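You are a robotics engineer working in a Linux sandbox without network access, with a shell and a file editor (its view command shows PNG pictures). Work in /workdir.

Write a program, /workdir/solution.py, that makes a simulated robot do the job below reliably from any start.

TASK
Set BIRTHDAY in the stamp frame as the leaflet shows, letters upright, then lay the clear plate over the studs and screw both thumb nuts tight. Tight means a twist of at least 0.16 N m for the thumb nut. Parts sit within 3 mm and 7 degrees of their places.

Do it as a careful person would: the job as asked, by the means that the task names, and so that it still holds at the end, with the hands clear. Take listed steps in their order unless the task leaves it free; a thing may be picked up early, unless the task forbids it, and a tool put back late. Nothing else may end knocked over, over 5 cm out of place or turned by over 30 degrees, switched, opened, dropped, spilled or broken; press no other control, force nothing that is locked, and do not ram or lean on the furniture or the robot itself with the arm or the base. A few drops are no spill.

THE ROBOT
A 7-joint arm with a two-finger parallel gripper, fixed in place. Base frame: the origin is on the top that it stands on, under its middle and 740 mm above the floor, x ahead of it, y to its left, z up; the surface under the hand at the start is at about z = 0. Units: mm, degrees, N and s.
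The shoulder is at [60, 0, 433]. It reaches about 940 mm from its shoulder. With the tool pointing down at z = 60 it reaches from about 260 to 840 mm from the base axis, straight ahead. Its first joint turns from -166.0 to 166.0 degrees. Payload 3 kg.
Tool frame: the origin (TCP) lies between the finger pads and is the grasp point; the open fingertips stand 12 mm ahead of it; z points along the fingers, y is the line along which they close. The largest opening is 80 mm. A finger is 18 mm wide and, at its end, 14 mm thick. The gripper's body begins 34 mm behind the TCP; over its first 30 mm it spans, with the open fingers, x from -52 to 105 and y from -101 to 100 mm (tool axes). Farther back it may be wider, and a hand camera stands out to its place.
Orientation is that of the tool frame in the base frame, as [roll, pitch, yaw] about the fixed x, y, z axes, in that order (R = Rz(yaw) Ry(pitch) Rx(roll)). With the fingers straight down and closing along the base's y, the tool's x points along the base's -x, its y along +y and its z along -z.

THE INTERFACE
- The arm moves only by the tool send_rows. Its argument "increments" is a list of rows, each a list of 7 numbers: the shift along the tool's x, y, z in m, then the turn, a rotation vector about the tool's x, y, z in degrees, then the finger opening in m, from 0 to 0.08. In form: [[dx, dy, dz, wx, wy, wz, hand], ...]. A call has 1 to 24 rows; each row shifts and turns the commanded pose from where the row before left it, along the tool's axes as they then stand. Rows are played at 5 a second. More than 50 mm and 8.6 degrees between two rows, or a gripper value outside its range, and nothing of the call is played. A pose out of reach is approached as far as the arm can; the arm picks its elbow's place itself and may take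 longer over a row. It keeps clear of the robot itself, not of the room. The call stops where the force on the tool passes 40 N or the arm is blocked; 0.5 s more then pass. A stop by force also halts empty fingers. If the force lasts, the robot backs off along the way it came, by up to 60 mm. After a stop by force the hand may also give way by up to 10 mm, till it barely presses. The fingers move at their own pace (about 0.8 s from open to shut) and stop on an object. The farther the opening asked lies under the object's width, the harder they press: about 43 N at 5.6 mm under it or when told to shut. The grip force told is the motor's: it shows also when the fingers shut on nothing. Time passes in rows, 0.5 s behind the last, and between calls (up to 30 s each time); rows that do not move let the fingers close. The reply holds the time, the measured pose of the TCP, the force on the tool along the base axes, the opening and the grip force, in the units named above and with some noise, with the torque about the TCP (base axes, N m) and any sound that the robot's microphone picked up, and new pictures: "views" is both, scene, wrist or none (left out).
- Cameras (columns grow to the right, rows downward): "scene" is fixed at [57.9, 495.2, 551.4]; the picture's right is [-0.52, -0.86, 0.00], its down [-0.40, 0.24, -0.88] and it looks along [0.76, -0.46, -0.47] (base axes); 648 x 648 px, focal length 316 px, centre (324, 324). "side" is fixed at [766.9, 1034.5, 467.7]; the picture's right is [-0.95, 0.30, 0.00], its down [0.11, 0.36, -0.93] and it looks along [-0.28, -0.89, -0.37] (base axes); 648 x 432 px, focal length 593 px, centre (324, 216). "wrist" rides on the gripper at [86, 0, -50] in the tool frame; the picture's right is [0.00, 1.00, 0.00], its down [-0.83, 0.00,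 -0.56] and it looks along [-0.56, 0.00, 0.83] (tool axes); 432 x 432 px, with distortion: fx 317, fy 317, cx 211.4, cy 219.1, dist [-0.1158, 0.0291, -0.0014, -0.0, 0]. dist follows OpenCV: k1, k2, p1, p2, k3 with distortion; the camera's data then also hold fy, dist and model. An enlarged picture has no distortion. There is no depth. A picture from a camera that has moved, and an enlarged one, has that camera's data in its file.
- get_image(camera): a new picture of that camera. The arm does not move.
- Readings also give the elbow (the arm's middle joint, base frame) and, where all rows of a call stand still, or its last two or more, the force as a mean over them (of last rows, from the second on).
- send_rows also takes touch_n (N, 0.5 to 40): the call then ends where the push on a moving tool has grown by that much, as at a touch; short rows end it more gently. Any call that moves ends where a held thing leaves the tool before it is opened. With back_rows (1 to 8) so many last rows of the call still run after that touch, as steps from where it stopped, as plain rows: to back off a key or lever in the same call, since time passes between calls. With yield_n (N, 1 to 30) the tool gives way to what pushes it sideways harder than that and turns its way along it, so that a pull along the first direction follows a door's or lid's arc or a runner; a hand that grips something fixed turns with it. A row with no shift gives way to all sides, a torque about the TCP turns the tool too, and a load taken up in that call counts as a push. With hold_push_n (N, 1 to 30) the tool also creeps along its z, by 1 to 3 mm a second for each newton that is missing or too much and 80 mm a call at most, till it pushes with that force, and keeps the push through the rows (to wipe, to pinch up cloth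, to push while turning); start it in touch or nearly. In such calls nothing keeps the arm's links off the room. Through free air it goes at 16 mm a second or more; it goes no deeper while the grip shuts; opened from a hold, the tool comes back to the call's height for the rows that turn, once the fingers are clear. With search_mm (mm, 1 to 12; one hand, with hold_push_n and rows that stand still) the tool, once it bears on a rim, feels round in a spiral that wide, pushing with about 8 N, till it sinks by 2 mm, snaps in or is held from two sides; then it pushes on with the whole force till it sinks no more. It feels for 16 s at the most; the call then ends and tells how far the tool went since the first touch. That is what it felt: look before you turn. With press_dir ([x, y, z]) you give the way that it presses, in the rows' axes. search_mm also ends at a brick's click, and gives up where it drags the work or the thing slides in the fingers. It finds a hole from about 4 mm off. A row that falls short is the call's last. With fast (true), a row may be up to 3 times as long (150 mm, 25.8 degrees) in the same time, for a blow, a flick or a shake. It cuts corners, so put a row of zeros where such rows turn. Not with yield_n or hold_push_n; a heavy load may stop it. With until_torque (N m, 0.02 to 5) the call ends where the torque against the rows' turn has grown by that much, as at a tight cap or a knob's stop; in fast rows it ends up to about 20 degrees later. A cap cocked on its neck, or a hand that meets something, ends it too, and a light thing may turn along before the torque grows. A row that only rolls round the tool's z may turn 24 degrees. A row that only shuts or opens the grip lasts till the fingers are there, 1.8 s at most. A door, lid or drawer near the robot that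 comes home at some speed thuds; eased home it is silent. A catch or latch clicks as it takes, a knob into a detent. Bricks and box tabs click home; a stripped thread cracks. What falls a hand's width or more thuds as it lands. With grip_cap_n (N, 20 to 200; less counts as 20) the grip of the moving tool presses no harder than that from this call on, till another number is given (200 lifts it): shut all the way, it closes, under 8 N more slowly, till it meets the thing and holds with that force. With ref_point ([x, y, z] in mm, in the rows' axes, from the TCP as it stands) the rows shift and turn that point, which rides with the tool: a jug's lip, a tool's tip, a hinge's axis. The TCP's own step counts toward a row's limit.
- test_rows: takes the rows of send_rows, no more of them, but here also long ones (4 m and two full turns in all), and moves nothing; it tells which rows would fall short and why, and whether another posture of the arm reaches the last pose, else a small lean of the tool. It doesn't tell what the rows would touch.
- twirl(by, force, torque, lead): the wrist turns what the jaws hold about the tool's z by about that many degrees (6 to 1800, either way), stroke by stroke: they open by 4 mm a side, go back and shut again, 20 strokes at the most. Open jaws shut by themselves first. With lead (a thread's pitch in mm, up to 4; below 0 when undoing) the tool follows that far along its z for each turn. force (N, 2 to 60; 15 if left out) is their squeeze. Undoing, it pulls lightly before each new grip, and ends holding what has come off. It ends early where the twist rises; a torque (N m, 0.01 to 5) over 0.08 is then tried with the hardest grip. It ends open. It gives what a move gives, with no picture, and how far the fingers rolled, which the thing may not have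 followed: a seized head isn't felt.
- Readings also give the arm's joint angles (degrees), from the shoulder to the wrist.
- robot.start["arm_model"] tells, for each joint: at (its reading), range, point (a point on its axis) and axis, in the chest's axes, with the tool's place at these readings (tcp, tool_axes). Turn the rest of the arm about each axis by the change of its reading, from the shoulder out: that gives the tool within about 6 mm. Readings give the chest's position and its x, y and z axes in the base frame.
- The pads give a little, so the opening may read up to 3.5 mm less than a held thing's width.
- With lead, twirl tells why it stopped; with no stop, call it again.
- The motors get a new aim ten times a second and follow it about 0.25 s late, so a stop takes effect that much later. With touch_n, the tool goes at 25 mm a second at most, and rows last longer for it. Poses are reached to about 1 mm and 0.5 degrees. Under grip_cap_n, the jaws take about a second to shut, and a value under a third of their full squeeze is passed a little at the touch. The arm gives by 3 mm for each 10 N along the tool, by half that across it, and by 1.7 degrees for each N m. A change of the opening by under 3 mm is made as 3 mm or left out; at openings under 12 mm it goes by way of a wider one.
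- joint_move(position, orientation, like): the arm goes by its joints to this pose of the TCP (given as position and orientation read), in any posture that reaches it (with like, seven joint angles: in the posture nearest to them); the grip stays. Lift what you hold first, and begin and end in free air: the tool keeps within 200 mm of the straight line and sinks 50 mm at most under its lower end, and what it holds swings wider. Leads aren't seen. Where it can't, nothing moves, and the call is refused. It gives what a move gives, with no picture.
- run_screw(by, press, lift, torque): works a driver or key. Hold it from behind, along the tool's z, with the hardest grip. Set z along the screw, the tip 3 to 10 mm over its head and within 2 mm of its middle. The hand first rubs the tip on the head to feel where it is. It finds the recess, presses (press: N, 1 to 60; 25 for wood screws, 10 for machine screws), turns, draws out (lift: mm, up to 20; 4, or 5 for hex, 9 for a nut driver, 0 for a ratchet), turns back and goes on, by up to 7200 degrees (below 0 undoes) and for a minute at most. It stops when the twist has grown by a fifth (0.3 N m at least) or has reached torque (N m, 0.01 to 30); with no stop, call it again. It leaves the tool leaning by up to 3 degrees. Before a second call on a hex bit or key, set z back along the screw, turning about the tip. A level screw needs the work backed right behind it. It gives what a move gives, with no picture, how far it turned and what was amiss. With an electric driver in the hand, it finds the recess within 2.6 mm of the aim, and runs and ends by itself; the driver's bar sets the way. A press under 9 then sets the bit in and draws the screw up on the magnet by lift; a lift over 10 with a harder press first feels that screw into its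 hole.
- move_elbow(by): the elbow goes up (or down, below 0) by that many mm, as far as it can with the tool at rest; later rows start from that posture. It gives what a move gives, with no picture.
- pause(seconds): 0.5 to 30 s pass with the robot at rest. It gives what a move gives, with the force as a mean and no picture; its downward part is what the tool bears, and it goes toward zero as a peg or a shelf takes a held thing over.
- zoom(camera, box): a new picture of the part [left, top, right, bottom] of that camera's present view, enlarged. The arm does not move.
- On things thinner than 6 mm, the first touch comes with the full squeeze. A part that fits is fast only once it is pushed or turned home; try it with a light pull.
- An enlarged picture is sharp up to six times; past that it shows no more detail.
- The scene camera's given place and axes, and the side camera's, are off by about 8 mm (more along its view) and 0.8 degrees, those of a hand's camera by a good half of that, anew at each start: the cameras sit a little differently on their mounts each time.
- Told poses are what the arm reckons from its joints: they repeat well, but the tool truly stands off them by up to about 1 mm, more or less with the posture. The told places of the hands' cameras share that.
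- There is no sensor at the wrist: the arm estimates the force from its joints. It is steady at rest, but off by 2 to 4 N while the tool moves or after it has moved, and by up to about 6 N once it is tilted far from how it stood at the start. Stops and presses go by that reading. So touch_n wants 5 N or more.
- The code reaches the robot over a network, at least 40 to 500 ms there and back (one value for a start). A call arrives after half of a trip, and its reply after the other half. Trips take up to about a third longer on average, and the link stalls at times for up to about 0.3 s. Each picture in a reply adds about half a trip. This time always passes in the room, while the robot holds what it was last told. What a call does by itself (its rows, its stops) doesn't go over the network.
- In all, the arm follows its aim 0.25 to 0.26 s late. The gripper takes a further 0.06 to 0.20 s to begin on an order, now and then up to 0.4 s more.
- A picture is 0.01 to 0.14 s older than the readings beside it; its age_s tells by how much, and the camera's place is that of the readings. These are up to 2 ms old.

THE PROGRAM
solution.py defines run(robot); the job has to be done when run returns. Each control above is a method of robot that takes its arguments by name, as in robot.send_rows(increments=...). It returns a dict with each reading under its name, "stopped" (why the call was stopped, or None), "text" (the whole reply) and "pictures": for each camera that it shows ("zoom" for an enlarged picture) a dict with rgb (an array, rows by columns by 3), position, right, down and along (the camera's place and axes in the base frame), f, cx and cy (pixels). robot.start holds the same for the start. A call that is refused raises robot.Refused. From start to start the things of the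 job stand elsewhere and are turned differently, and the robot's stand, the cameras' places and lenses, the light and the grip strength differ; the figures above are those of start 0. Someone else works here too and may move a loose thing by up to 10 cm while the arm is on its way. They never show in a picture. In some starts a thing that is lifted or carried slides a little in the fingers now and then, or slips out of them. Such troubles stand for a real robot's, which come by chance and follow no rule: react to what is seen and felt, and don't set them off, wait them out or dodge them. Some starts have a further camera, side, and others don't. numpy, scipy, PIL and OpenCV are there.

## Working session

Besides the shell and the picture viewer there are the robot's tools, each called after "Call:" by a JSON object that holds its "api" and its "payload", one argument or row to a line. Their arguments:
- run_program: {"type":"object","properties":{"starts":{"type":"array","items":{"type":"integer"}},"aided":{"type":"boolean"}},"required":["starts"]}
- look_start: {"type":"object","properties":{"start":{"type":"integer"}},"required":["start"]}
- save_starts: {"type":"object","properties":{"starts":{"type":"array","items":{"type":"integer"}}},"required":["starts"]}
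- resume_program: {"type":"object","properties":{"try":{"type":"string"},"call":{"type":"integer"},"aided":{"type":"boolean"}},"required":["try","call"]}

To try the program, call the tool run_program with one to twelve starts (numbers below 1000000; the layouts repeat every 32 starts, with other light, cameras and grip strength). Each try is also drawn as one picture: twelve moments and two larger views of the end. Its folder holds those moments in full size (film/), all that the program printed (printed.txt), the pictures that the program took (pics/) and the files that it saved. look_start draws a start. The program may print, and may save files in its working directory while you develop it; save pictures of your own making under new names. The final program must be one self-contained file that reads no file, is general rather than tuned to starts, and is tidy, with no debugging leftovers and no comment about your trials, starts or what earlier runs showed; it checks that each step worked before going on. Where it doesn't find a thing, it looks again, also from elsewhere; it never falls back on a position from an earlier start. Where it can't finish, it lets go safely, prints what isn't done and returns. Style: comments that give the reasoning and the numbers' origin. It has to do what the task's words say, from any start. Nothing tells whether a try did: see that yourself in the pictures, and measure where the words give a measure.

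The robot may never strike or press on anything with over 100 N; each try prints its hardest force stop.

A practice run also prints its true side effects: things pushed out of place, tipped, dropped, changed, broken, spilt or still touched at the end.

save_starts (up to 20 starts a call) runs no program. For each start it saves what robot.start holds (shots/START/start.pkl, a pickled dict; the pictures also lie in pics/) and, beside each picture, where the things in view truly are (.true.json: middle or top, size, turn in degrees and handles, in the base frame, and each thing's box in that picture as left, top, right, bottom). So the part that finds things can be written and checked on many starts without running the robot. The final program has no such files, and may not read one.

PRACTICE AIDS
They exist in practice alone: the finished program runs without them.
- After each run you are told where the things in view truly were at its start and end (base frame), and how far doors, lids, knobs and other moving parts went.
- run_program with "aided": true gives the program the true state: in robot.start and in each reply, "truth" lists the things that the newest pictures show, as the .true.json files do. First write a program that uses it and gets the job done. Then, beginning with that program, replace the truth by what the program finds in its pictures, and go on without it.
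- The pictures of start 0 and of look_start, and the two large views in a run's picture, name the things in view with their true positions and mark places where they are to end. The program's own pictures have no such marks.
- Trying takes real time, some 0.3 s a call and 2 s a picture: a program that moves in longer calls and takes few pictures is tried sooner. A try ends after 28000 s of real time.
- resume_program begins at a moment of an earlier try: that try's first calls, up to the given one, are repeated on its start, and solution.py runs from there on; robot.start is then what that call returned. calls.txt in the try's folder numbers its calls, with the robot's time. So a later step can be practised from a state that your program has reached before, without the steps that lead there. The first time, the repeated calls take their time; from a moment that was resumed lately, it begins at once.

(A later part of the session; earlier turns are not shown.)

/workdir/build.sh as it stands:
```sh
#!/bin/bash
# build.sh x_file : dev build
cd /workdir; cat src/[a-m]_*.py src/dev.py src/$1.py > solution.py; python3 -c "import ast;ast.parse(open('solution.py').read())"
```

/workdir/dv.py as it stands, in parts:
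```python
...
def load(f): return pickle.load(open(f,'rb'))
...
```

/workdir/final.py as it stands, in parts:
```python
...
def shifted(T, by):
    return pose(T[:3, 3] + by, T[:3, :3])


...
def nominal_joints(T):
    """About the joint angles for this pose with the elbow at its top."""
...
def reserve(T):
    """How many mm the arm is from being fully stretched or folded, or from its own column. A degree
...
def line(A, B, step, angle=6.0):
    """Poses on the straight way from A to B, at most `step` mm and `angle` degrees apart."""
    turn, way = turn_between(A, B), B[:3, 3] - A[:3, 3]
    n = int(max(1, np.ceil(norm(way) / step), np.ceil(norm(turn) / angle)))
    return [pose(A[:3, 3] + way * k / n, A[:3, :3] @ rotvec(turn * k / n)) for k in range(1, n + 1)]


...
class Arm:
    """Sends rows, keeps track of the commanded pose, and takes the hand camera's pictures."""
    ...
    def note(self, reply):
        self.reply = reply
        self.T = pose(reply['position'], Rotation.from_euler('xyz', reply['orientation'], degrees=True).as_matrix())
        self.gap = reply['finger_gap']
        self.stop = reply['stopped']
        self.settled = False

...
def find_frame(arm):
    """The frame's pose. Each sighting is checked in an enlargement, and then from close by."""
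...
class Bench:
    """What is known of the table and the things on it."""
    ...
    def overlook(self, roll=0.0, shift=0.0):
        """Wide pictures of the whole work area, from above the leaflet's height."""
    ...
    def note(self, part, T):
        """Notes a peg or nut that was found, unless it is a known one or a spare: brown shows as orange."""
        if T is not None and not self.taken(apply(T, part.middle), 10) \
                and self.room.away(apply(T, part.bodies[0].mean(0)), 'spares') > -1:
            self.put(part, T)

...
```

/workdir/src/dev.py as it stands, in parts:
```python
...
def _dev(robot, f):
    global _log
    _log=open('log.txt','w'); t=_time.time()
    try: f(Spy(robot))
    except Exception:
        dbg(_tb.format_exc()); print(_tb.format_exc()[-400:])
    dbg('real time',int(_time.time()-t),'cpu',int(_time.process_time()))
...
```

Call:
{"api": "run_program", "payload": {
  "starts": [64,65,66,67,68,69,70,71,72,73,74,75]
}}

```text
start 64: the program ran to its end; ended at 1340 s after 780 calls; force stops 0; side effects: none; picture: runs/040_start64/film.png
truly, at the start (base frame, mm): teal letter peg middle [847.0, 283.0, 17.0], turned 136.0 degrees; red letter peg middle [853.0, 228.0, 17.0], turned -176.0 degrees; pink letter peg middle [674.0, 459.0, 17.0], turned 179.0 degrees; green letter peg middle [790.0, 189.0, 17.0], turned -31.0 degrees; purple letter peg middle [727.0, 193.0, 17.0], turned 21.0 degrees; yellow letter peg middle [475.0, 306.0, 17.0], turned -20.0 degrees; orange letter peg middle [495.0, 351.0, 17.0], turned -50.0 degrees; blue letter peg middle [530.0, 421.0, 17.0], turned -137.0 degrees; clear clamp plate middle [606.0, 88.0, 21.0], turned -133.0 degrees; thumb nut middle [488.0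, -91.0, 16.0], turned -128.0 degrees; thumb nut middle [657.0, 27.0, 7.0], turned 111.0 degrees; brown letter peg middle [636.0, 343.0, 23.0], turned -135.0 degrees; letter rack middle [631.0, 292.0, 9.0], turned -135.0 degrees; grey letter peg middle [654.0, 268.0, 23.0], turned -135.0 degrees; stamp frame middle [444.0, 83.0, 34.0], turned -135.0 degrees; clamp board middle [568.0, 48.0, 9.0], turned -133.0 degrees
truly, at the end (base frame, mm): teal letter peg middle [438.0, 78.0, 25.0], turned -135.0 degrees; red letter peg middle [487.0, 125.0, 25.0], turned -135.0 degrees; pink letter peg middle [402.0, 41.0, 25.0], turned -135.0 degrees; green letter peg middle [450.0, 89.0, 25.0], turned -135.0 degrees; purple letter peg middle [414.0, 53.0, 25.0], turned -135.0 degrees; yellow letter peg middle [462.0, 101.0, 25.0], turned -135.0 degrees; orange letter peg middle [474.0, 113.0, 25.0], turned -135.0 degrees; blue letter peg middle [426.0, 66.0, 25.0], turned -135.0 degrees; clear clamp plate middle [444.0, 84.0, 44.0], turned -135.0 degrees; thumb nut middle [505.0, 144.0, 54.0], turned 147.0 degrees; thumb nut middle [383.0, 23.0, 54.0], turned 146.0 degrees; stamp frame middle [444.0, 83.0, 34.0], turned -135.0 degrees; clamp board middle [568.0, 48.0, 9.0], turned -133.0 degrees; grey letter peg middle [654.0, 268.0, 23.0], turned -135.0 degrees; letter rack middle [631.0, 292.0, 9.0], turned -135.0 degrees; brown letter peg middle [636.0, 343.0, 23.0], turned -135.0 degrees
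The first nut is tight: the pads slipped on it at about 0.29 N m.
The second nut is tight: the pads slipped on it at about 0.29 N m.
BIRTHDAY is set, the plate is on and both nuts are tight.

start 65: the program ran to its end; ended at 1178 s after 830 calls; force stops 0; side effects: none; picture: runs/040_start65/film.png
truly, at the start (base frame, mm): teal letter peg middle [675.0, 315.0, 17.0], turned 36.0 degrees; red letter peg middle [398.0, 333.0, 17.0], turned -150.0 degrees; pink letter peg middle [696.0, 289.0, 17.0], turned -148.0 degrees; green letter peg middle [456.0, 514.0, 17.0], turned -23.0 degrees; purple letter peg middle [594.0, 455.0, 17.0], turned -68.0 degrees; yellow letter peg middle [397.0, 245.0, 17.0], turned 101.0 degrees; orange letter peg middle [612.0, 246.0, 17.0], turned -64.0 degrees; blue letter peg middle [444.0, 435.0, 17.0], turned 157.0 degrees; clear clamp plate middle [592.0, 125.0, 21.0], turned -135.0 degrees; thumb nut middle [298.0, -64.0, 7.0], turned 59.0 degrees; thumb nut middle [602.0, 49.0, 7.0], turned -76.0 degrees; brown letter peg middle [560.0, 345.0, 23.0], turned -134.0 degrees; grey letter peg middle [580.0, 271.0, 23.0], turned -134.0 degrees; letter rack middle [556.0, 294.0, 9.0], turned -134.0 degrees; stamp frame middle [373.0, 83.0, 34.0], turned -135.0 degrees; clamp board middle [553.0, 87.0, 9.0], turned -135.0 degrees
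truly, at the end (base frame, mm): teal letter peg middle [367.0, 78.0, 25.0], turned -135.0 degrees; red letter peg middle [415.0, 126.0, 25.0], turned -135.0 degrees; pink letter peg middle [331.0, 42.0, 25.0], turned -135.0 degrees; green letter peg middle [379.0, 90.0, 25.0], turned -135.0 degrees; purple letter peg middle [343.0, 54.0, 25.0], turned -135.0 degrees; yellow letter peg middle [391.0, 102.0, 25.0], turned -135.0 degrees; orange letter peg middle [403.0, 114.0, 25.0], turned -135.0 degrees; blue letter peg middle [355.0, 66.0, 25.0], turned -135.0 degrees; clear clamp plate middle [373.0, 85.0, 44.0], turned -135.0 degrees; thumb nut middle [434.0, 144.0, 54.0], turned -71.0 degrees; thumb nut middle [312.0, 23.0, 54.0], turned 166.0 degrees; stamp frame middle [373.0, 84.0, 34.0], turned -135.0 degrees; clamp board middle [553.0, 87.0, 9.0], turned -135.0 degrees; grey letter peg middle [580.0, 271.0, 23.0], turned -134.0 degrees; letter rack middle [556.0, 294.0, 9.0], turned -134.0 degrees; brown letter peg middle [560.0, 345.0, 23.0], turned -134.0 degrees
The first nut is tight: the pads slipped on it at about 0.26 N m.
The second nut is tight: the pads slipped on it at about 0.26 N m.
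BIRTHDAY is set, the plate is on and both nuts are tight.

start 66: the program ran to its end; ended at 1270 s after 863 calls; force stops 0; side effects: none; picture: runs/040_start66/film.png
truly, at the start (base frame, mm): teal letter peg middle [126.0, 404.0, 17.0], turned -120.0 degrees; red letter peg middle [34.0, 476.0, 17.0], turned 39.0 degrees; pink letter peg middle [5.0, 634.0, 17.0], turned 36.0 degrees; green letter peg middle [76.0, 686.0, 17.0], turned 122.0 degrees; purple letter peg middle [281.0, 701.0, 17.0], turned -38.0 degrees; yellow letter peg middle [257.0, 600.0, 17.0], turned 178.0 degrees; orange letter peg middle [96.0, 338.0, 17.0], turned 120.0 degrees; blue letter peg middle [124.0, 474.0, 10.0], turned 2.0 degrees; clear clamp plate middle [319.0, 506.0, 21.0], turned -90.0 degrees; thumb nut middle [310.0, 211.0, 7.0], turned -46.0 degrees; thumb nut middle [284.0, 508.0, 16.0], turned -79.0 degrees; brown letter peg middle [157.0, 643.0, 23.0], turned -90.0 degrees; letter rack middle [190.0, 603.0, 9.0], turned -90.0 degrees; grey letter peg middle [223.0, 603.0, 23.0], turned -90.0 degrees
truly, at the end (base frame, mm): teal letter peg middle [205.0, 314.0, 25.0], turned -91.0 degrees; red letter peg middle [205.0, 382.0, 25.0], turned -90.0 degrees; pink letter peg middle [204.0, 263.0, 25.0], turned -90.0 degrees; green letter peg middle [205.0, 331.0, 25.0], turned -91.0 degrees; purple letter peg middle [204.0, 280.0, 25.0], turned -90.0 degrees; yellow letter peg middle [205.0, 348.0, 25.0], turned -91.0 degrees; orange letter peg middle [205.0, 365.0, 25.0], turned -90.0 degrees; blue letter peg middle [204.0, 297.0, 25.0], turned -90.0 degrees; clear clamp plate middle [205.0, 322.0, 44.0], turned -91.0 degrees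; thumb nut middle [205.0, 409.0, 54.0], turned -31.0 degrees; thumb nut middle [205.0, 237.0, 54.0], turned -48.0 degrees; stamp frame middle [205.0, 323.0, 34.0], turned -90.0 degrees; clamp board middle [319.0, 451.0, 9.0], turned -90.0 degrees; grey letter peg middle [223.0, 603.0, 23.0], turned -90.0 degrees; letter rack middle [190.0, 603.0, 9.0], turned -90.0 degrees; birthday stamp leaflet middle [481.0, 369.0, 133.0], turned -90.0 degrees
The first nut is tight: the pads slipped on it at about 0.29 N m.
The second nut is tight: the pads slipped on it at about 0.29 N m.
BIRTHDAY is set, the plate is on and both nuts are tight.

start 67: the program ran to its end; ended at 1145 s after 696 calls; force stops 0; side effects: none; picture: runs/040_start67/film.png
truly, at the start (base frame, mm): teal letter peg middle [412.0, 191.0, 17.0], turned -145.0 degrees; red letter peg middle [159.0, 307.0, 17.0], turned 47.0 degrees; pink letter peg middle [193.0, 260.0, 17.0], turned -58.0 degrees; green letter peg middle [476.0, 349.0, 17.0], turned 72.0 degrees; purple letter peg middle [506.0, 175.0, 17.0], turned -107.0 degrees; yellow letter peg middle [226.0, 188.0, 17.0], turned 159.0 degrees; orange letter peg middle [530.0, 292.0, 17.0], turned 137.0 degrees; blue letter peg middle [631.0, 281.0, 17.0], turned 94.0 degrees; clear clamp plate middle [305.0, 423.0, 21.0], turned 45.0 degrees; thumb nut middle [523.0, 366.0, 7.0], turned 25.0 degrees; thumb nut middle [542.0, 639.0, 7.0], turned -67.0 degrees; birthday stamp leaflet middle [250.0, 587.0, 133.0], turned 45.0 degrees; clamp board middle [344.0, 462.0, 9.0], turned 45.0 degrees; grey letter peg middle [336.0, 297.0, 23.0], turned 45.0 degrees; letter rack middle [359.0, 274.0, 9.0], turned 45.0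 degrees; brown letter peg middle [354.0, 222.0, 23.0], turned 45.0 degrees
truly, at the end (base frame, mm): teal letter peg middle [551.0, 489.0, 25.0], turned 45.0 degrees; red letter peg middle [504.0, 441.0, 25.0], turned 45.0 degrees; pink letter peg middle [588.0, 525.0, 25.0], turned 44.0 degrees; green letter peg middle [540.0, 477.0, 25.0], turned 45.0 degrees; purple letter peg middle [575.0, 513.0, 25.0], turned 45.0 degrees; yellow letter peg middle [528.0, 465.0, 25.0], turned 45.0 degrees; orange letter peg middle [516.0, 453.0, 25.0], turned 45.0 degrees; blue letter peg middle [563.0, 501.0, 25.0], turned 45.0 degrees; clear clamp plate middle [546.0, 483.0, 44.0], turned -135.0 degrees; thumb nut middle [485.0, 422.0, 54.0], turned -87.0 degrees; thumb nut middle [606.0, 544.0, 54.0], turned -133.0 degrees; stamp frame middle [546.0, 483.0, 34.0], turned 45.0 degrees; green brush head middle [670.0, 791.0, 34.0], turned -135.0 degrees; brush stand middle [787.0, 723.0, 20.0], turned 45.0 degrees; clamp board middle [344.0, 462.0, 9.0], turned 45.0 degrees; red brush head middle [704.0, 824.0, 34.0], turned -135.0 degrees
The first nut is tight: the pads slipped on it at about 0.24 N m.
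The second nut is tight: the pads slipped on it at about 0.27 N m.
BIRTHDAY is set, the plate is on and both nuts are tight.

start 68: the program ran to its end; ended at 1207 s after 631 calls; force stops 0; side effects: none; picture: runs/040_start68/film.png
truly, at the start (base frame, mm): teal letter peg middle [459.0, 142.0, 17.0], turned 123.0 degrees; red letter peg middle [321.0, 422.0, 17.0], turned 58.0 degrees; pink letter peg middle [408.0, 244.0, 17.0], turned -176.0 degrees; green letter peg middle [306.0, 101.0, 17.0], turned -9.0 degrees; purple letter peg middle [425.0, 207.0, 17.0], turned -54.0 degrees; yellow letter peg middle [490.0, 369.0, 17.0], turned -159.0 degrees; orange letter peg middle [344.0, 142.0, 17.0], turned 156.0 degrees; blue letter peg middle [133.0, 264.0, 17.0], turned -43.0 degrees; clear clamp plate middle [257.0, 478.0, 21.0], turned 44.0 degrees; thumb nut middle [415.0, 625.0, 16.0], turned 147.0 degrees; thumb nut middle [382.0, 652.0, 16.0], turned -150.0 degrees; birthday stamp leaflet middle [187.0, 648.0, 133.0], turned 45.0 degrees; grey letter peg middle [265.0, 297.0, 23.0], turned 45.0 degrees; clamp board middle [296.0, 517.0, 9.0], turned 44.0 degrees; letter rack middle [288.0, 274.0, 9.0], turned 45.0 degrees; brown letter peg middle [283.0, 222.0, 23.0], turned 45.0 degrees
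truly, at the end (base frame, mm): teal letter peg middle [482.0, 489.0, 25.0], turned 45.0 degrees; red letter peg middle [433.0, 441.0, 25.0], turned 45.0 degrees; pink letter peg middle [517.0, 525.0, 25.0], turned 45.0 degrees; green letter peg middle [469.0, 477.0, 25.0], turned 45.0 degrees; purple letter peg middle [506.0, 513.0, 25.0], turned 45.0 degrees; yellow letter peg middle [457.0, 465.0, 25.0], turned 45.0 degrees; orange letter peg middle [445.0, 453.0, 25.0], turned 45.0 degrees; blue letter peg middle [493.0, 501.0, 25.0], turned 45.0 degrees; clear clamp plate middle [475.0, 482.0, 44.0], turned 45.0 degrees; thumb nut middle [414.0, 422.0, 54.0], turned 168.0 degrees; thumb nut middle [536.0, 544.0, 54.0], turned 110.0 degrees; stamp frame middle [475.0, 483.0, 34.0], turned 45.0 degrees; brush stand middle [716.0, 723.0, 20.0], turned 45.0 degrees; clamp board middle [296.0, 517.0, 9.0], turned 44.0 degrees; birthday stamp leaflet middle [187.0, 648.0, 133.0], turned 45.0 degrees; grey letter peg middle [265.0, 297.0, 23.0], turned 45.0 degrees
The first nut is tight: the pads slipped on it at about 0.28 N m.
The second nut is tight: the pads slipped on it at about 0.28 N m.
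BIRTHDAY is set, the plate is on and both nuts are tight.

start 69: the program ran to its end; ended at 1191 s after 777 calls; force stops 0; side effects: none; picture: runs/040_start69/film.png
truly, at the start (base frame, mm): teal letter peg middle [454.0, 376.0, 17.0], turned 161.0 degrees; red letter peg middle [711.0, 326.0, 17.0], turned -43.0 degrees; pink letter peg middle [516.0, 363.0, 17.0], turned -105.0 degrees; green letter peg middle [397.0, 244.0, 17.0], turned 163.0 degrees; purple letter peg middle [449.0, 509.0, 17.0], turned -7.0 degrees; yellow letter peg middle [539.0, 419.0, 17.0], turned 160.0 degrees; orange letter peg middle [435.0, 216.0, 17.0], turned -9.0 degrees; blue letter peg middle [284.0, 146.0, 17.0], turned 13.0 degrees; clear clamp plate middle [632.0, 149.0, 21.0], turned -133.0 degrees; thumb nut middle [377.0, -78.0, 7.0], turned -26.0 degrees; thumb nut middle [398.0, -10.0, 7.0], turned -33.0 degrees; brown letter peg middle [565.0, 343.0, 23.0], turned -135.0 degrees; letter rack middle [560.0, 292.0, 9.0], turned -135.0 degrees
truly, at the end (base frame, mm): teal letter peg middle [367.0, 77.0, 25.0], turned -135.0 degrees; red letter peg middle [416.0, 125.0, 25.0], turned -135.0 degrees; pink letter peg middle [331.0, 41.0, 25.0], turned -135.0 degrees; green letter peg middle [379.0, 89.0, 25.0], turned -135.0 degrees; purple letter peg middle [343.0, 53.0, 25.0], turned -135.0 degrees; yellow letter peg middle [392.0, 101.0, 25.0], turned -135.0 degrees; orange letter peg middle [404.0, 113.0, 25.0], turned -135.0 degrees; blue letter peg middle [355.0, 65.0, 25.0], turned -135.0 degrees; clear clamp plate middle [373.0, 83.0, 44.0], turned -136.0 degrees; thumb nut middle [434.0, 144.0, 54.0], turned -31.0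 degrees; thumb nut middle [312.0, 23.0, 54.0], turned -25.0 degrees; stamp frame middle [373.0, 83.0, 34.0], turned -135.0 degrees; clamp board middle [594.0, 109.0, 9.0], turned -133.0 degrees; grey letter peg middle [584.0, 268.0, 23.0], turned -135.0 degrees; letter rack middle [560.0, 292.0, 9.0], turned -135.0 degrees; brown letter peg middle [565.0, 343.0, 23.0], turned -135.0 degrees
The first nut is tight: the pads slipped on it at about 0.27 N m.
The second nut is tight: the pads slipped on it at about 0.27 N m.
BIRTHDAY is set, the plate is on and both nuts are tight.

start 70: the program ran to its end; ended at 1357 s after 708 calls; force stops 0; side effects: none; picture: runs/040_start70/film.png
truly, at the start (base frame, mm): teal letter peg middle [164.0, 436.0, 17.0], turned -144.0 degrees; red letter peg middle [538.0, 389.0, 17.0], turned 52.0 degrees; pink letter peg middle [398.0, 311.0, 17.0], turned -148.0 degrees; green letter peg middle [205.0, 376.0, 17.0], turned 6.0 degrees; purple letter peg middle [556.0, 487.0, 17.0], turned -87.0 degrees; yellow letter peg middle [234.0, 315.0, 17.0], turned 86.0 degrees; orange letter peg middle [519.0, 436.0, 17.0], turned -60.0 degrees; blue letter peg middle [463.0, 316.0, 17.0], turned -14.0 degrees; clear clamp plate middle [327.0, 582.0, 21.0], turned 45.0 degrees; thumb nut middle [460.0, 632.0, 7.0], turned -167.0 degrees; thumb nut middle [286.0, 612.0, 7.0], turned 110.0 degrees
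truly, at the end (base frame, mm): teal letter peg middle [552.0, 631.0, 25.0], turned 45.0 degrees; red letter peg middle [504.0, 582.0, 25.0], turned 45.0 degrees; pink letter peg middle [588.0, 667.0, 25.0], turned 45.0 degrees; green letter peg middle [540.0, 619.0, 25.0], turned 45.0 degrees; purple letter peg middle [576.0, 655.0, 25.0], turned 45.0 degrees; yellow letter peg middle [528.0, 607.0, 25.0], turned 45.0 degrees; orange letter peg middle [516.0, 594.0, 25.0], turned 45.0 degrees; blue letter peg middle [564.0, 643.0, 25.0], turned 45.0 degrees; clear clamp plate middle [546.0, 624.0, 44.0], turned 45.0 degrees; thumb nut middle [485.0, 563.0, 54.0], turned 92.0 degrees; thumb nut middle [607.0, 685.0, 54.0], turned -14.0 degrees; stamp frame middle [546.0, 624.0, 34.0], turned 45.0 degrees; clamp board middle [366.0, 621.0, 9.0], turned 45.0 degrees; grey letter peg middle [335.0, 439.0, 23.0], turned 45.0 degrees; letter rack middle [359.0, 415.0, 9.0], turned 45.0 degrees; birthday stamp leaflet middle [230.0, 745.0, 133.0], turned 44.0 degrees
The first nut is tight: the pads slipped on it at about 0.29 N m.
The second nut is tight: the pads slipped on it at about 0.27 N m.
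BIRTHDAY is set, the plate is on and both nuts are tight.

start 71: the program ran to its end; ended at 1230 s after 668 calls; force stops 0; side effects: none; picture: runs/040_start71/film.png
truly, at the start (base frame, mm): teal letter peg middle [646.0, 443.0, 17.0], turned -68.0 degrees; red letter peg middle [573.0, 432.0, 17.0], turned -71.0 degrees; pink letter peg middle [822.0, 153.0, 17.0], turned 156.0 degrees; green letter peg middle [787.0, 315.0, 17.0], turned -86.0 degrees; purple letter peg middle [409.0, 222.0, 17.0], turned 75.0 degrees; yellow letter peg middle [489.0, 255.0, 10.0], turned 97.0 degrees; orange letter peg middle [756.0, 288.0, 17.0], turned -155.0 degrees; blue letter peg middle [524.0, 411.0, 17.0], turned -9.0 degrees; clear clamp plate middle [669.0, 119.0, 21.0], turned -136.0 degrees; thumb nut middle [548.0, 105.0, 7.0], turned -119.0 degrees; thumb nut middle [438.0, -81.0, 7.0], turned -25.0 degrees; stamp frame middle [444.0, 83.0, 34.0], turned -135.0 degrees; clamp board middle [629.0, 81.0, 9.0], turned -136.0 degrees; grey letter peg middle [654.0, 268.0, 23.0], turned -135.0 degrees; letter rack middle [631.0, 292.0, 9.0], turned -135.0 degrees; birthday stamp leaflet middle [662.0, -120.0, 133.0], turned -137.0 degrees
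truly, at the end (base frame, mm): teal letter peg middle [438.0, 77.0, 25.0], turned -135.0 degrees; red letter peg middle [486.0, 125.0, 25.0], turned -135.0 degrees; pink letter peg middle [402.0, 41.0, 25.0], turned -135.0 degrees; green letter peg middle [450.0, 89.0, 25.0], turned -135.0 degrees; purple letter peg middle [414.0, 53.0, 25.0], turned -135.0 degrees; yellow letter peg middle [462.0, 101.0, 25.0], turned -136.0 degrees; orange letter peg middle [474.0, 113.0, 25.0], turned -135.0 degrees; blue letter peg middle [426.0, 65.0, 25.0], turned -135.0 degrees; clear clamp plate middle [445.0, 83.0, 44.0], turned -135.0 degrees; thumb nut middle [548.0, 105.0, 7.0], turned -119.0 degrees; thumb nut middle [383.0, 23.0, 54.0], turned -42.0 degrees; stamp frame middle [444.0, 83.0, 34.0], turned -135.0 degrees; clamp board middle [629.0, 81.0, 9.0], turned -136.0 degrees; grey letter peg middle [654.0, 268.0, 23.0], turned -135.0 degrees; letter rack middle [631.0, 292.0, 9.0], turned -135.0 degrees; birthday stamp leaflet middle [662.0, -120.0, 133.0], turned -137.0 degrees
The first nut is tight: the pads slipped on it at about 0.26 N m.
Not done: tighten both nuts. The reason: the arm was stopped: a pose was out of reach.

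start 72: the program ran to its end; ended at 1000 s after 648 calls; force stops 0; side effects: none; picture: runs/040_start72/film.png
truly, at the start (base frame, mm): teal letter peg middle [561.0, 156.0, 17.0], turned 135.0 degrees; red letter peg middle [467.0, 156.0, 17.0], turned 74.0 degrees; pink letter peg middle [499.0, 184.0, 17.0], turned 40.0 degrees; green letter peg middle [432.0, 187.0, 17.0], turned -94.0 degrees; purple letter peg middle [582.0, 387.0, 17.0], turned -32.0 degrees; yellow letter peg middle [506.0, 286.0, 17.0], turned -150.0 degrees; orange letter peg middle [345.0, 540.0, 17.0], turned -142.0 degrees; blue letter peg middle [411.0, 100.0, 17.0], turned 43.0 degrees; clear clamp plate middle [316.0, 416.0, 21.0], turned 45.0 degrees; thumb nut middle [238.0, 433.0, 7.0], turned 146.0 degrees; thumb nut middle [494.0, 653.0, 7.0], turned 67.0 degrees; grey letter peg middle [336.0, 297.0, 23.0], turned 45.0 degrees; letter rack middle [359.0, 274.0, 9.0], turned 45.0 degrees; clamp board middle [354.0, 455.0, 9.0], turned 45.0 degrees; brown letter peg middle [354.0, 222.0, 23.0], turned 45.0 degrees; birthday stamp leaflet middle [254.0, 634.0, 133.0], turned 45.0 degrees
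truly, at the end (base frame, mm): teal letter peg middle [552.0, 489.0, 25.0], turned 44.0 degrees; red letter peg middle [504.0, 441.0, 25.0], turned 44.0 degrees; pink letter peg middle [588.0, 524.0, 25.0], turned 45.0 degrees; green letter peg middle [540.0, 477.0, 25.0], turned 45.0 degrees; purple letter peg middle [576.0, 512.0, 25.0], turned 45.0 degrees; yellow letter peg middle [528.0, 465.0, 25.0], turned 44.0 degrees; orange letter peg middle [516.0, 453.0, 25.0], turned 45.0 degrees; blue letter peg middle [564.0, 501.0, 25.0], turned 43.0 degrees; clear clamp plate middle [547.0, 482.0, 44.0], turned 45.0 degrees; thumb nut middle [607.0, 543.0, 54.0], turned 36.0 degrees; thumb nut middle [485.0, 422.0, 54.0], turned 121.0 degrees; stamp frame middle [546.0, 483.0, 34.0], turned 45.0 degrees; green brush head middle [670.0, 791.0, 34.0], turned -135.0 degrees; brush stand middle [787.0, 723.0, 20.0], turned 45.0 degrees; clamp board middle [354.0, 455.0, 9.0], turned 45.0 degrees; birthday stamp leaflet middle [254.0, 634.0, 133.0], turned 45.0 degrees
The first nut is tight: the pads slipped on it at about 0.25 N m.
The second nut is tight: the pads slipped on it at about 0.24 N m.
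BIRTHDAY is set, the plate is on and both nuts are tight.

start 73: the program ran to its end; ended at 38 s after 33 calls; force stops 0; side effects: none; picture: runs/040_start73/film.png
truly, at the start (base frame, mm): teal letter peg middle [135.0, 438.0, 17.0], turned -59.0 degrees; red letter peg middle [58.0, 619.0, 17.0], turned 126.0 degrees; pink letter peg middle [364.0, 728.0, 17.0], turned 103.0 degrees; green letter peg middle [257.0, 425.0, 17.0], turned 127.0 degrees; purple letter peg middle [222.0, 779.0, 17.0], turned -67.0 degrees; yellow letter peg middle [-18.0, 734.0, 17.0], turned 31.0 degrees; orange letter peg middle [264.0, 566.0, 17.0], turned 145.0 degrees; blue letter peg middle [31.0, 734.0, 17.0], turned 162.0 degrees; clear clamp plate middle [330.0, 558.0, 21.0], turned -90.0 degrees; thumb nut middle [51.0, 493.0, 7.0], turned 146.0 degrees; thumb nut middle [278.0, 255.0, 7.0], turned -74.0 degrees; stamp frame middle [205.0, 373.0, 34.0], turned -90.0 degrees
truly, at the end (base frame, mm): teal letter peg middle [135.0, 438.0, 17.0], turned -59.0 degrees; red letter peg middle [58.0, 619.0, 17.0], turned 126.0 degrees; pink letter peg middle [364.0, 728.0, 17.0], turned 103.0 degrees; green letter peg middle [257.0, 425.0, 17.0], turned 127.0 degrees; purple letter peg middle [222.0, 779.0, 17.0], turned -67.0 degrees; yellow letter peg middle [-18.0, 734.0, 17.0], turned 31.0 degrees; orange letter peg middle [264.0, 566.0, 17.0], turned 145.0 degrees; blue letter peg middle [31.0, 734.0, 17.0], turned 162.0 degrees; clear clamp plate middle [330.0, 558.0, 21.0], turned -90.0 degrees; thumb nut middle [51.0, 493.0, 7.0], turned 146.0 degrees; thumb nut middle [278.0, 255.0, 7.0], turned -74.0 degrees; stamp frame middle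 [205.0, 373.0, 34.0], turned -90.0 degrees
Not done: set the word, lay the plate, tighten both nuts. The reason: the arm was stopped on its look round.

start 74: the program ran to its end; ended at 1111 s after 743 calls; force stops 0; side effects: none; picture: runs/040_start74/film.png
truly, at the start (base frame, mm): teal letter peg middle [590.0, 449.0, 17.0], turned 151.0 degrees; red letter peg middle [414.0, 167.0, 17.0], turned -141.0 degrees; pink letter peg middle [464.0, 240.0, 17.0], turned -158.0 degrees; green letter peg middle [566.0, 274.0, 17.0], turned -101.0 degrees; purple letter peg middle [273.0, 207.0, 17.0], turned -22.0 degrees; yellow letter peg middle [312.0, 404.0, 17.0], turned -66.0 degrees; orange letter peg middle [432.0, 295.0, 17.0], turned 125.0 degrees; blue letter peg middle [200.0, 396.0, 17.0], turned -86.0 degrees; clear clamp plate middle [327.0, 511.0, 21.0], turned 45.0 degrees; thumb nut middle [526.0, 617.0, 7.0], turned -115.0 degrees; thumb nut middle [626.0, 487.0, 7.0], turned 85.0 degrees; brown letter peg middle [354.0, 293.0, 23.0], turned 45.0 degrees; grey letter peg middle [335.0, 368.0, 23.0], turned 45.0 degrees; letter rack middle [359.0, 345.0, 9.0], turned 45.0 degrees; clamp board middle [366.0, 550.0, 9.0], turned 45.0 degrees
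truly, at the end (base frame, mm): teal letter peg middle [552.0, 560.0, 25.0], turned 46.0 degrees; red letter peg middle [504.0, 512.0, 25.0], turned 46.0 degrees; pink letter peg middle [588.0, 596.0, 25.0], turned 45.0 degrees; green letter peg middle [540.0, 547.0, 25.0], turned 45.0 degrees; purple letter peg middle [576.0, 584.0, 25.0], turned 45.0 degrees; yellow letter peg middle [528.0, 536.0, 25.0], turned 45.0 degrees; orange letter peg middle [516.0, 524.0, 25.0], turned 45.0 degrees; blue letter peg middle [564.0, 572.0, 25.0], turned 45.0 degrees; clear clamp plate middle [546.0, 555.0, 44.0], turned 45.0 degrees; thumb nut middle [607.0, 615.0, 54.0], turned -63.0 degrees; thumb nut middle [485.0, 493.0, 54.0], turned 116.0 degrees; stamp frame middle [546.0, 554.0, 34.0], turned 45.0 degrees; green brush head middle [670.0, 861.0, 34.0], turned -135.0 degrees; brush stand middle [787.0, 794.0, 20.0], turned 45.0 degrees; clamp board middle [366.0, 550.0, 9.0], turned 45.0 degrees; birthday stamp leaflet middle [307.0, 736.0, 133.0], turned 38.0 degrees
The first nut is tight: the pads slipped on it at about 0.31 N m.
The second nut is tight: the pads slipped on it at about 0.30 N m.
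BIRTHDAY is set, the plate is on and both nuts are tight.

start 75: the program ran to its end; ended at 1059 s after 681 calls; force stops 0; side effects: none; picture: runs/040_start75/film.png
truly, at the start (base frame, mm): teal letter peg middle [250.0, 108.0, 17.0], turned 122.0 degrees; red letter peg middle [252.0, 16.0, 17.0], turned -116.0 degrees; pink letter peg middle [443.0, -14.0, 17.0], turned 0.0 degrees; green letter peg middle [660.0, -55.0, 17.0], turned -110.0 degrees; purple letter peg middle [346.0, -4.0, 17.0], turned 40.0 degrees; yellow letter peg middle [584.0, -71.0, 17.0], turned 63.0 degrees; orange letter peg middle [281.0, 180.0, 17.0], turned 73.0 degrees; blue letter peg middle [529.0, 19.0, 17.0], turned -28.0 degrees; clear clamp plate middle [493.0, 230.0, 21.0], turned 0.0 degrees; thumb nut middle [381.0, 280.0, 10.0], turned 64.0 degrees; thumb nut middle [716.0, 167.0, 7.0], turned -129.0 degrees; birthday stamp leaflet middle [560.0, 416.0, 133.0], turned -3.0 degrees; clamp board middle [548.0, 230.0, 9.0], turned 0.0 degrees; grey letter peg middle [398.0, 123.0, 23.0], turned 0.0 degrees; letter rack middle [398.0, 90.0, 9.0], turned 0.0 degrees; stamp frame middle [678.0, 105.0, 34.0], turned 0.0 degrees
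truly, at the end (base frame, mm): teal letter peg middle [686.0, 105.0, 25.0], turned 0.0 degrees; red letter peg middle [618.0, 105.0, 25.0], turned 0.0 degrees; pink letter peg middle [737.0, 105.0, 25.0], turned 0.0 degrees; green letter peg middle [669.0, 105.0, 25.0], turned 0.0 degrees; purple letter peg middle [720.0, 105.0, 25.0], turned 0.0 degrees; yellow letter peg middle [652.0, 105.0, 25.0], turned 0.0 degrees; orange letter peg middle [635.0, 105.0, 25.0], turned 0.0 degrees; blue letter peg middle [703.0, 105.0, 25.0], turned 0.0 degrees; clear clamp plate middle [678.0, 104.0, 44.0], turned 0.0 degrees; thumb nut middle [763.0, 104.0, 54.0], turned 3.0 degrees; thumb nut middle [591.0, 105.0, 54.0], turned 140.0 degrees; stamp frame middle [677.0, 105.0, 34.0], turned 0.0 degrees; brush stand middle [1018.0, 105.0, 20.0], turned 0.0 degrees; clamp board middle [548.0, 230.0, 9.0], turned 0.0 degrees; birthday stamp leaflet middle [560.0, 416.0, 133.0], turned -3.0 degrees; grey letter peg middle [398.0, 123.0, 23.0], turned 0.0 degrees
The first nut is tight: the pads slipped on it at about 0.28 N m.
The second nut is tight: the pads slipped on it at about 0.27 N m.
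BIRTHDAY is set, the plate is on and both nuts are tight.
```

```bash
cd /workdir && ls runs/040_start73 runs/040_start73/pics | head -40; cut -c1-260 runs/040_start73/calls.txt | tail -36
```

```text
runs/040_start73:
calls.txt
film
film.png
pics
printed.txt
solution.py

runs/040_start73/pics:
000_scene.json
000_scene.png
000_side.json
000_side.png
000_wrist.json
000_wrist.png
001_zoom.json
001_zoom.png
008_zoom.json
008_zoom.png
011_zoom.json
011_zoom.png
015_zoom.json
015_zoom.png
018_zoom.json
018_zoom.png
021_zoom.json
021_zoom.png
025_zoom.json
025_zoom.png
028_zoom.json
028_zoom.png
1 6.7 s zoom
2 8.5 s send_rows
3 10.6 s send_rows
4 11.5 s send_rows
5 12.6 s pause
6 12.7 s zoom
7 14.5 s send_rows
8 15.7 s pause
9 15.8 s zoom
10 16.9 s send_rows
11 18.1 s pause
12 18.2 s zoom
13 19.4 s send_rows
14 20.5 s pause
15 20.7 s zoom
16 21.8 s send_rows
17 23.0 s pause
18 23.1 s zoom
19 24.2 s send_rows
20 25.4 s pause
21 25.5 s zoom
22 26.7 s send_rows
23 27.8 s pause
24 27.9 s zoom
25 30.9 s send_rows
26 31.7 s send_rows
27 32.6 s send_rows
28 33.4 s send_rows
29 34.2 s send_rows
30 35.1 s send_rows
31 35.9 s send_rows
32 36.8 s send_rows
33 37.6 s send_rows
```

```bash
cd /workdir && cut -c1-220 runs/040_start71/calls.txt | tail -75
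```

```text
594 1032.3 s send_rows
595 1033.6 s pause
596 1035.0 s send_rows
597 1036.3 s pause
598 1039.7 s send_rows
599 1040.8 s send_rows
600 1042.0 s send_rows
601 1043.2 s send_rows
602 1045.3 s send_rows
603 1048.4 s send_rows
604 1049.7 s pause
605 1050.9 s send_rows
606 1052.1 s pause
607 1055.5 s send_rows
608 1056.7 s send_rows
609 1057.9 s send_rows
610 1060.0 s send_rows
611 1061.1 s send_rows
612 1062.3 s send_rows
613 1064.0 s send_rows
614 1065.2 s pause
615 1066.4 s send_rows
616 1067.7 s pause
617 1069.8 s send_rows
618 1071.0 s send_rows
619 1072.2 s send_rows
620 1073.4 s send_rows
621 1074.5 s send_rows
622 1076.4 s send_rows
623 1078.5 s send_rows
624 1079.7 s send_rows
625 1081.3 s send_rows
626 1082.6 s pause
627 1082.8 s zoom
628 1093.2 s send_rows
629 1095.4 s send_rows
630 1096.3 s send_rows
631 1097.3 s send_rows
632 1098.3 s send_rows
633 1099.4 s send_rows
634 1110.2 s send_rows
635 1111.2 s send_rows
636 1112.2 s send_rows
637 1113.2 s send_rows
638 1114.3 s send_rows
639 1120.8 s send_rows
640 1121.8 s send_rows
641 1123.4 s send_rows
642 1124.4 s send_rows
643 1125.7 s send_rows
644 1135.5 s send_rows
645 1136.4 s send_rows
646 1139.7 s send_rows
647 1140.6 s send_rows
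648 1141.6 s send_rows
649 1151.1 s send_rows
650 1152.1 s send_rows
651 1153.3 s send_rows
652 1154.3 s send_rows
653 1155.4 s send_rows
654 1172.4 s send_rows
655 1173.4 s send_rows
656 1174.8 s send_rows
657 1175.8 s send_rows
658 1177.0 s send_rows
659 1190.4 s send_rows
660 1191.4 s send_rows
661 1192.4 s send_rows
662 1193.4 s send_rows
663 1194.7 s send_rows
664 1225.2 s send_rows
665 1226.2 s send_rows
666 1227.6 s send_rows
667 1228.6 s send_rows
668 1229.6 s send_rows
```

```bash
cd /workdir && cp final.py final_040.py && cat > src/x_s3.py <<'EOF'

def _go(robot):
    arm=Arm(robot); b=Bench(arm,find_frame(arm)); b.overlook()
def run(robot): _dev(robot,_go)
EOF
./build.sh x_s3
```

```text
(no output)
```

Call:
{"api": "run_program", "payload": {
  "starts": [73],
  "aided": true
}}

```text
start 73: the program ran to its end; ended at 44 s after 34 calls; force stops 0; side effects: none; picture: runs/041_start73/film.png
truly, at the start (base frame, mm): teal letter peg middle [135.0, 438.0, 17.0], turned -59.0 degrees; red letter peg middle [58.0, 619.0, 17.0], turned 126.0 degrees; pink letter peg middle [364.0, 728.0, 17.0], turned 103.0 degrees; green letter peg middle [257.0, 425.0, 17.0], turned 127.0 degrees; purple letter peg middle [222.0, 779.0, 17.0], turned -67.0 degrees; yellow letter peg middle [-18.0, 734.0, 17.0], turned 31.0 degrees; orange letter peg middle [264.0, 566.0, 17.0], turned 145.0 degrees; blue letter peg middle [31.0, 734.0, 17.0], turned 162.0 degrees; clear clamp plate middle [330.0, 558.0, 21.0], turned -90.0 degrees; thumb nut middle [51.0, 493.0, 7.0], turned 146.0 degrees; thumb nut middle [278.0, 255.0, 7.0], turned -74.0 degrees; stamp frame middle [205.0, 373.0, 34.0], turned -90.0 degrees
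truly, at the end (base frame, mm): teal letter peg middle [135.0, 438.0, 17.0], turned -59.0 degrees; red letter peg middle [58.0, 619.0, 17.0], turned 126.0 degrees; pink letter peg middle [364.0, 728.0, 17.0], turned 103.0 degrees; green letter peg middle [257.0, 425.0, 17.0], turned 127.0 degrees; purple letter peg middle [222.0, 779.0, 17.0], turned -67.0 degrees; yellow letter peg middle [-18.0, 734.0, 17.0], turned 31.0 degrees; orange letter peg middle [264.0, 566.0, 17.0], turned 145.0 degrees; blue letter peg middle [31.0, 734.0, 17.0], turned 162.0 degrees; clear clamp plate middle [330.0, 558.0, 21.0], turned -90.0 degrees; thumb nut middle [51.0, 493.0, 7.0], turned 146.0 degrees; thumb nut middle [278.0, 255.0, 7.0], turned -74.0 degrees; stamp frame middle [205.0, 373.0, 34.0], turned -90.0 degrees; brown letter peg middle [157.0, 693.0, 23.0], turned -90.0 degrees; letter rack middle [190.0, 653.0, 9.0], turned -90.0 degrees; grey letter peg middle [223.0, 653.0, 23.0], turned -90.0 degrees
n.py", line 2809, in _dev
    try: f(Spy(robot))
         ~^^^^^^^^^^^^
  File "solution.py", line 2837, in _go
    arm=Arm(robot); b=Bench(arm,find_frame(arm)); b.overlook()
                                                  ~~~~~~~~~~^^
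  File "solution.py", line 1693, in overlook
    raise Trouble('the arm was stopped on its look round')
<run_path>.Trouble: the arm was stopped on its look round
```

```bash
cd /workdir && cut -c1-420 runs/041_start73/log.txt | head -40
```

```text
   . 1 zoom
sighting wrist [210.  376.   28.5] [209.97 375.    28.5 ]
   . 2 send_ 3  t8.4 p[-83.8, 325.4, 380.3] o[179.8, 0.0, -179.9] F[0.2, 0.4, -0.9] Mz0.0 g80.2/0.1 q[52, -56, 57, 153, 47, 72, 75]  
   . 3 send_ 11  t10.6 p[-23.2, 330.7, 380.2] o[179.8, 0.2, -165.6] F[-0.2, -1.6, 0.5] Mz-0.17 g80.2/0.1 q[30, -81, 62, 153, 61, 93, 39]  ["out of reach, approached as far as the arm can: row 3 (row 3: the arm would meet the robot's body; short by 9.0 mm and 2.0 degrees)"]
   . 4 send_ 10  t11.5 p[-23.2, 330.7, 380.2] o[179.8, 0.1, -165.5] F[0.3, -1.2, 0.0] Mz-0.12 g80.2/0.2 q[30, -80, 62, 153, 61, 93, 39]  ["out of reach, approached as far as the arm can: row 1 (row 1: the arm would meet the robot's body; short by 24.0 mm and 5.0 degrees)"]
   . 5 pause 0 {'seconds': 0.5} t12.6 p[-23.2, 330.7, 380.2] o[179.8, 0.1, -165.5] F[0.3, -1.2, -0.1] Mz-0.13 g80.2/0.0 q[30, -80, 62, 153, 61, 93, 39]  
   . 6 zoom
   . 7 send_ 11  t14.5 p[-23.2, 330.7, 380.2] o[179.8, 0.1, -165.5] F[0.4, -1.4, -0.1] Mz-0.12 g80.2/0.1 q[30, -80, 62, 153, 61, 93, 39]  ["out of reach, approached as far as the arm can: row 1 (row 1: the arm would meet the robot's body; short by 27.0 mm and 5.0 degrees)"]
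   . 8 pause 0 {'seconds': 0.5} t15.6 p[-23.2, 330.7, 380.2] o[179.8, 0.1, -165.5] F[0.3, -1.2, 0.1] Mz-0.11 g80.2/0.1 q[30, -80, 62, 153, 61, 93, 39]  
   . 9 zoom
   . 10 send_ 11  t16.9 p[-23.2, 330.7, 380.2] o[179.8, 0.1, -165.5] F[0.3, -1.3, -0.2] Mz-0.13 g80.2/0.0 q[30, -80, 62, 153, 61, 93, 39]  ["out of reach, approached as far as the arm can: row 1 (row 1: the arm would meet the robot's body; short by 30.0 mm and 3.0 degrees)"]
   . 11 pause 0 {'seconds': 0.5} t18.1 p[-23.2, 330.7, 380.2] o[179.8, 0.1, -165.5] F[0.3, -1.3, -0.2] Mz-0.13 g80.2/0.1 q[30, -80, 62, 153, 61, 93, 39]  
   . 12 zoom
   . 13 send_ 13  t19.4 p[-23.2, 330.7, 380.2] o[179.8, 0.1, -165.5] F[0.3, -1.2, -0.1] Mz-0.12 g80.2/0.0 q[30, -80, 62, 153, 61, 93, 39]  ["out of reach, approached as far as the arm can: row 1 (row 1: the arm would meet the robot's body; short by 28.0 mm and 4.0 degrees)"]
   . 14 pause 0 {'seconds': 0.5} t20.5 p[-23.2, 330.7, 380.2] o[179.8, 0.1, -165.5] F[0.1, -1.4, -0.1] Mz-0.13 g80.2/0.1 q[30, -80, 62, 153, 61, 93, 39]  
   . 15 zoom
   . 16 send_ 24  t21.8 p[-23.2, 330.7, 380.2] o[179.8, 0.1, -165.5] F[0.5, -1.4, 0.0] Mz-0.12 g80.2/0.1 q[30, -80, 62, 153, 61, 93, 39]  ["out of reach, approached as far as the arm can: row 1 (row 1: the arm would meet the robot's body; short by 13.0 mm and 5.0 degrees)"]
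   . 17 pause 0 {'seconds': 0.5} t22.9 p[-23.2, 330.7, 380.2] o[179.8, 0.1, -165.5] F[0.3, -1.3, -0.1] Mz-0.12 g80.2/0.0 q[30, -80, 62, 153, 61, 93, 39]  
   . 18 zoom
   . 19 send_ 18  t24.2 p[-23.2, 330.7, 380.2] o[179.8, 0.1, -165.5] F[0.3, -1.3, 0.0] Mz-0.12 g80.2/0.2 q[30, -80, 62, 153, 61, 93, 39]  ["out of reach, approached as far as the arm can: row 1 (row 1: the arm would meet the robot's body; short by 7.0 mm and 5.0 degrees)"]
   . 20 pause 0 {'seconds': 0.5} t25.4 p[-23.2, 330.7, 380.2] o[179.8, 0.1, -165.5] F[0.4, -1.1, -0.1] Mz-0.12 g80.2/0.0 q[30, -80, 62, 153, 61, 93, 39]  
   . 21 zoom
   . 22 send_ 24  t26.7 p[-23.2, 330.7, 380.2] o[179.8, 0.1, -165.5] F[0.5, -1.3, -0.1] Mz-0.13 g80.2/0.2 q[30, -80, 62, 153, 61, 93, 39]  ["out of reach, approached as far as the arm can: row 1 (row 1: the arm would meet the robot's body; short by 13.0 mm and 5.0 degrees)"]
   . 23 pause 0 {'seconds': 0.5} t27.8 p[-23.2, 330.7, 380.2] o[179.8, 0.1, -165.5] F[0.2, -1.1, -0.1] Mz-0.13 g80.2/0.0 q[30, -80, 62, 153, 61, 93, 39]  
   . 24 zoom
FRAME [197.59 314.79  28.5 ] 135.0694051486411 mount [-290.88   51.53   33.14] [  0.45  25.69 -37.46] miss 0.016940355126289948 6
   . 25 send_ 1  t31.3 p[-23.2, 330.7, 380.2] o[179.8, 0.1, -165.5] F[0.3, -1.1, -0.1] Mz-0.13 g80.2/0.1 q[30, -80, 62, 153, 61, 93, 39]  
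   . 26 send_ 11  t32.1 p[-23.2, 330.7, 380.2] o[179.8, 0.1, -165.5] F[0.5, -1.3, -0.1] Mz-0.13 g80.2/0.1 q[30, -80, 62, 153, 61, 93, 39]  ["out of reach, approached as far as the arm can: row 1 (row 1: the arm would meet the robot's body; short by 19.0 mm and 4.0 degrees)"]
   . 27 send_ 17  t33.4 p[-21.5, 327.6, 375.5] o[-178.9, -0.3, -158.5] F[-0.8, -0.7, -2.9] Mz-0.03 g80.2/0.0 q[27, -85, 63, 152, 62, 98, 30]  ["out of reach, approached as far as the arm can: row 3 (row 3: the arm would meet the robot's body; short by 4.0 mm and 5.0 degrees)"]
   . 28 send_ 18  t37.6 p[-148.1, 451.9, 318.1] o[-179.7, -15.3, -65.3] F[0.9, -1.6, -1.3] Mz-0.17 g80.2/0.1 q[10, -62, 88, 119, 55, 89, -39]  
   . 29 move_ 0 {'by': 80} t38.6 p[-148.2, 451.7, 318.0] o[-179.7, -15.3, -65.3] F[-0.1, -0.9, -0.6] Mz-0.12 g80.2/0.0 q[10, -60, 89, 119, 53, 88, -38]  ['out of reach, approached as far as the arm can: row 1']
   . 30 pause 0 {'seconds': 0.5} t39.8 p[-148.1, 451.7, 318.1] o[-179.7, -15.3, -65.3] F[0.0, -0.9, -0.4] Mz-0.14 g80.2/0.1 q[10, -60, 89, 119, 53, 88, -38]  
   . 31 get_image
   . 32 send_ 8  t42.0 p[-89.0, 512.8, 318.3] o[-180.0, -15.1, -73.6] F[0.5, -0.2, 0.3] Mz-0.06 g80.2/0.1 q[-5, -82, 81, 109, 69, 106, -44]  ["out of reach, approached as far as the arm can: row 3 (row 3: the arm would meet the robot's body; short by 12.0 mm and 1.0 degrees)"]
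   . 33 send_ 9  t43.0 p[-60.2, 507.3, 318.3] o[-179.9, -15.2, -76.3] F[1.6, -1.2, -0.7] Mz-0.06 g80.2/0.2 q[-7, -87, 79, 112, 72, 109, -46]  ["out of reach, approached as far as the arm can: row 2 (row 2: the arm would meet the robot's body; short by 27.0 mm and 3.0 degrees)"]
   . 34 send_ 13  t44.3 p[-7.1, 479.1, 318.4] o[-180.0, -15.1, -81.7] F[-0.6, -1.5, -0.4] Mz0.14 g80.2/0.1 q[-7, -89, 77, 119, 71, 110, -49]  ["out of reach, approached as far as the arm can: row 3 (row 3: the arm would meet the robot's body; short by 32.0 mm and 3.0 degrees)"]
Traceback (most recent call last):
  File "solution.py", line 2809, in _dev
    try: f(Spy(robot))
         ~^^^^^^^^^^^^
```

```bash
cd /workdir && cat > src/x_p2.py <<'EOF'

def _go(robot):
    arm=Arm.__new__(Arm); arm.robot=robot; arm.opening=36; arm.note(robot.pause(seconds=0.5)); arm.aim=arm.T
    print(arm.reply['text'])
    print('nominal',np.round(nominal_joints(arm.T)),reserve(arm.T))
    for d in ((0,0,20),(20,0,0),(-20,0,0),(0,20,0),(0,-20,0),(20,0,20),(0,0,-20)):
        rows,_=arm.rows(line(arm.T,shifted(arm.T,np.array(d)*3.0),15))
        print(d,robot.test_rows(increments=rows)['text'][:260].replace('\n',' '))
    print(robot.move_elbow(by=80)['text'])
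def run(robot): _dev(robot,_go)
EOF
./build.sh x_p2; export PYTHONPATH=/workdir:/tmp:$PYTHONPATH; python - <<'EOF'
import pickle,glob,numpy as np
for f in sorted(glob.glob('/workdir/shots/*/start.pkl'),key=lambda f:int(f.split('/')[-2])):
    s=pickle.load(open(f,'rb')); print(f.split('/')[-2],np.round(s['position']),np.round(s['joint angles']))
print(s['arm_model'])
EOF
```

```text
0 [ 538. -157.  252.] [-34.  10.  15. 137.  -4.  34. -15.]
1 [547.  33. 313.] [ 14.  -0. -10. 138.  -0.  42.   4.]
2 [448. 335. 334.] [ 40.   1.   1. 132.   0.  46.  41.]
3 [240. 497. 313.] [ 68.   6.   2. 130.  -0.  44.  70.]
4 [285. 436. 306.] [ 63.   1.   0. 138.   0.  41.  63.]
5 [229. 508. 313.] [ 72.   7.  -0. 129.   0.  44.  72.]
6 [453. 310. 257.] [ 38.   8.   0. 137.  -0.  35.  38.]
7 [504. 242. 301.] [ 28.   4.   1. 135.  -0.  41.  29.]
8 [475.  78. 301.] [  9.  -9.   2. 151.   0.  38.  10.]
9 [-59. 417. 349.] [ 64. -17.  42. 146.  16.  48.  94.]
10 [289. 339. 255.] [ 54.  -4.   2. 154.   0.  30.  56.]
11 [435. 215. 338.] [ 28. -12.   2. 147.   0.  45.  30.]
12 [-107. -364.  262.] [-114.   -7.   -1.  156.   -0.   31. -115.]
13 [548. 105. 354.] [ 11.  -2.   1. 134.   0.  49.  12.]
14 [366. 306. 256.] [ 44.  -1.   1. 150.   0.  31.  45.]
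15 [-32. 409. 326.] [ 53. -20.  51. 149.  22.  45.  87.]
16 [465.  93. 289.] [ 11.  -8.   2. 152.   0.  36.  13.]
17 [507.  63. 311.] [  6.  -6.   3. 145.   0.  41.   8.]
18 [431. 104. 262.] [ 13.  -9.   3. 159.   1.  30.  15.]
19 [ 475. -238.  272.] [-30.   3.  -0. 141.   0.  35. -30.]
20 [-123.  438.  348.] [ 80.  -7.  32. 139.   5.  47. 109.]
21 [ 468. -127.  331.] [ 14. -14. -31. 148. -10.  44. -10.]
22 [460. 139. 284.] [ 16.  -7.   3. 151.   1.  35.  19.]
23 [394. 388. 272.] [ 49.   8.   0. 135.   0.  37.  49.]
24 [ 463. -144.  289.] [-19.  -7.  -1. 150.  -0.  36. -20.]
25 [184. 425. 267.] [ 73.  -1.   1. 148.   0.  33.  74.]
26 [335. 256. 293.] [ 40. -16.   3. 159.   1.  36.  42.]
27 [180. 516. 267.] [ 76.  11.   1. 131.  -0.  38.  77.]
28 [318. 357. 284.] [ 52.  -4.   3. 148.   0.  36.  54.]
29 [260. 421. 357.] [ 62.  -8.   2. 140.   0.  48.  64.]
30 [504. 243. 273.] [ 29.   7.   0. 136.   0.  37.  29.]
31 [ 97. 548. 346.] [ 87.   6.  -1. 124.   0.  50.  86.]
{'at': [86.66, 5.99, -0.58, 124.33, 0.07, 49.63, 86.05], 'range': [[-164.0, 164.0], [-99.0, 99.0], [-164.0, 164.0], [6.0, 174.0], [-164.0, 164.0], [-33.0, 179.0], [-209.0, 119.0]], 'point': [[60.0, 0.0, 0.0], [60.0, 0.0, 0.0], [61.9, 32.9, 314.3], [67.5, 114.8, 305.7], [91.3, 460.1, 120.1], [91.3, 460.1, 120.1], [97.4, 548.0, 13.2]], 'axis': [[0.0, 0.0, 1.0], [-0.9983, 0.0582, 0.0], [0.0061, 0.1041, 0.9945], [-0.9977, 0.0682, -0.0011], [0.0527, 0.7606, -0.6471], [-0.9976, 0.069, -0.0002], [0.0002, 0.0008, -1.0]], 'slides': [False, False, False, False, False, False, False], 'tcp': [97.4, 548.0, -86.8], 'tool_axes': [[-1.0, 0.0, -0.0002], [0.0, 1.0, 0.0008], [0.0002, 0.0008, -1.0]]}
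```

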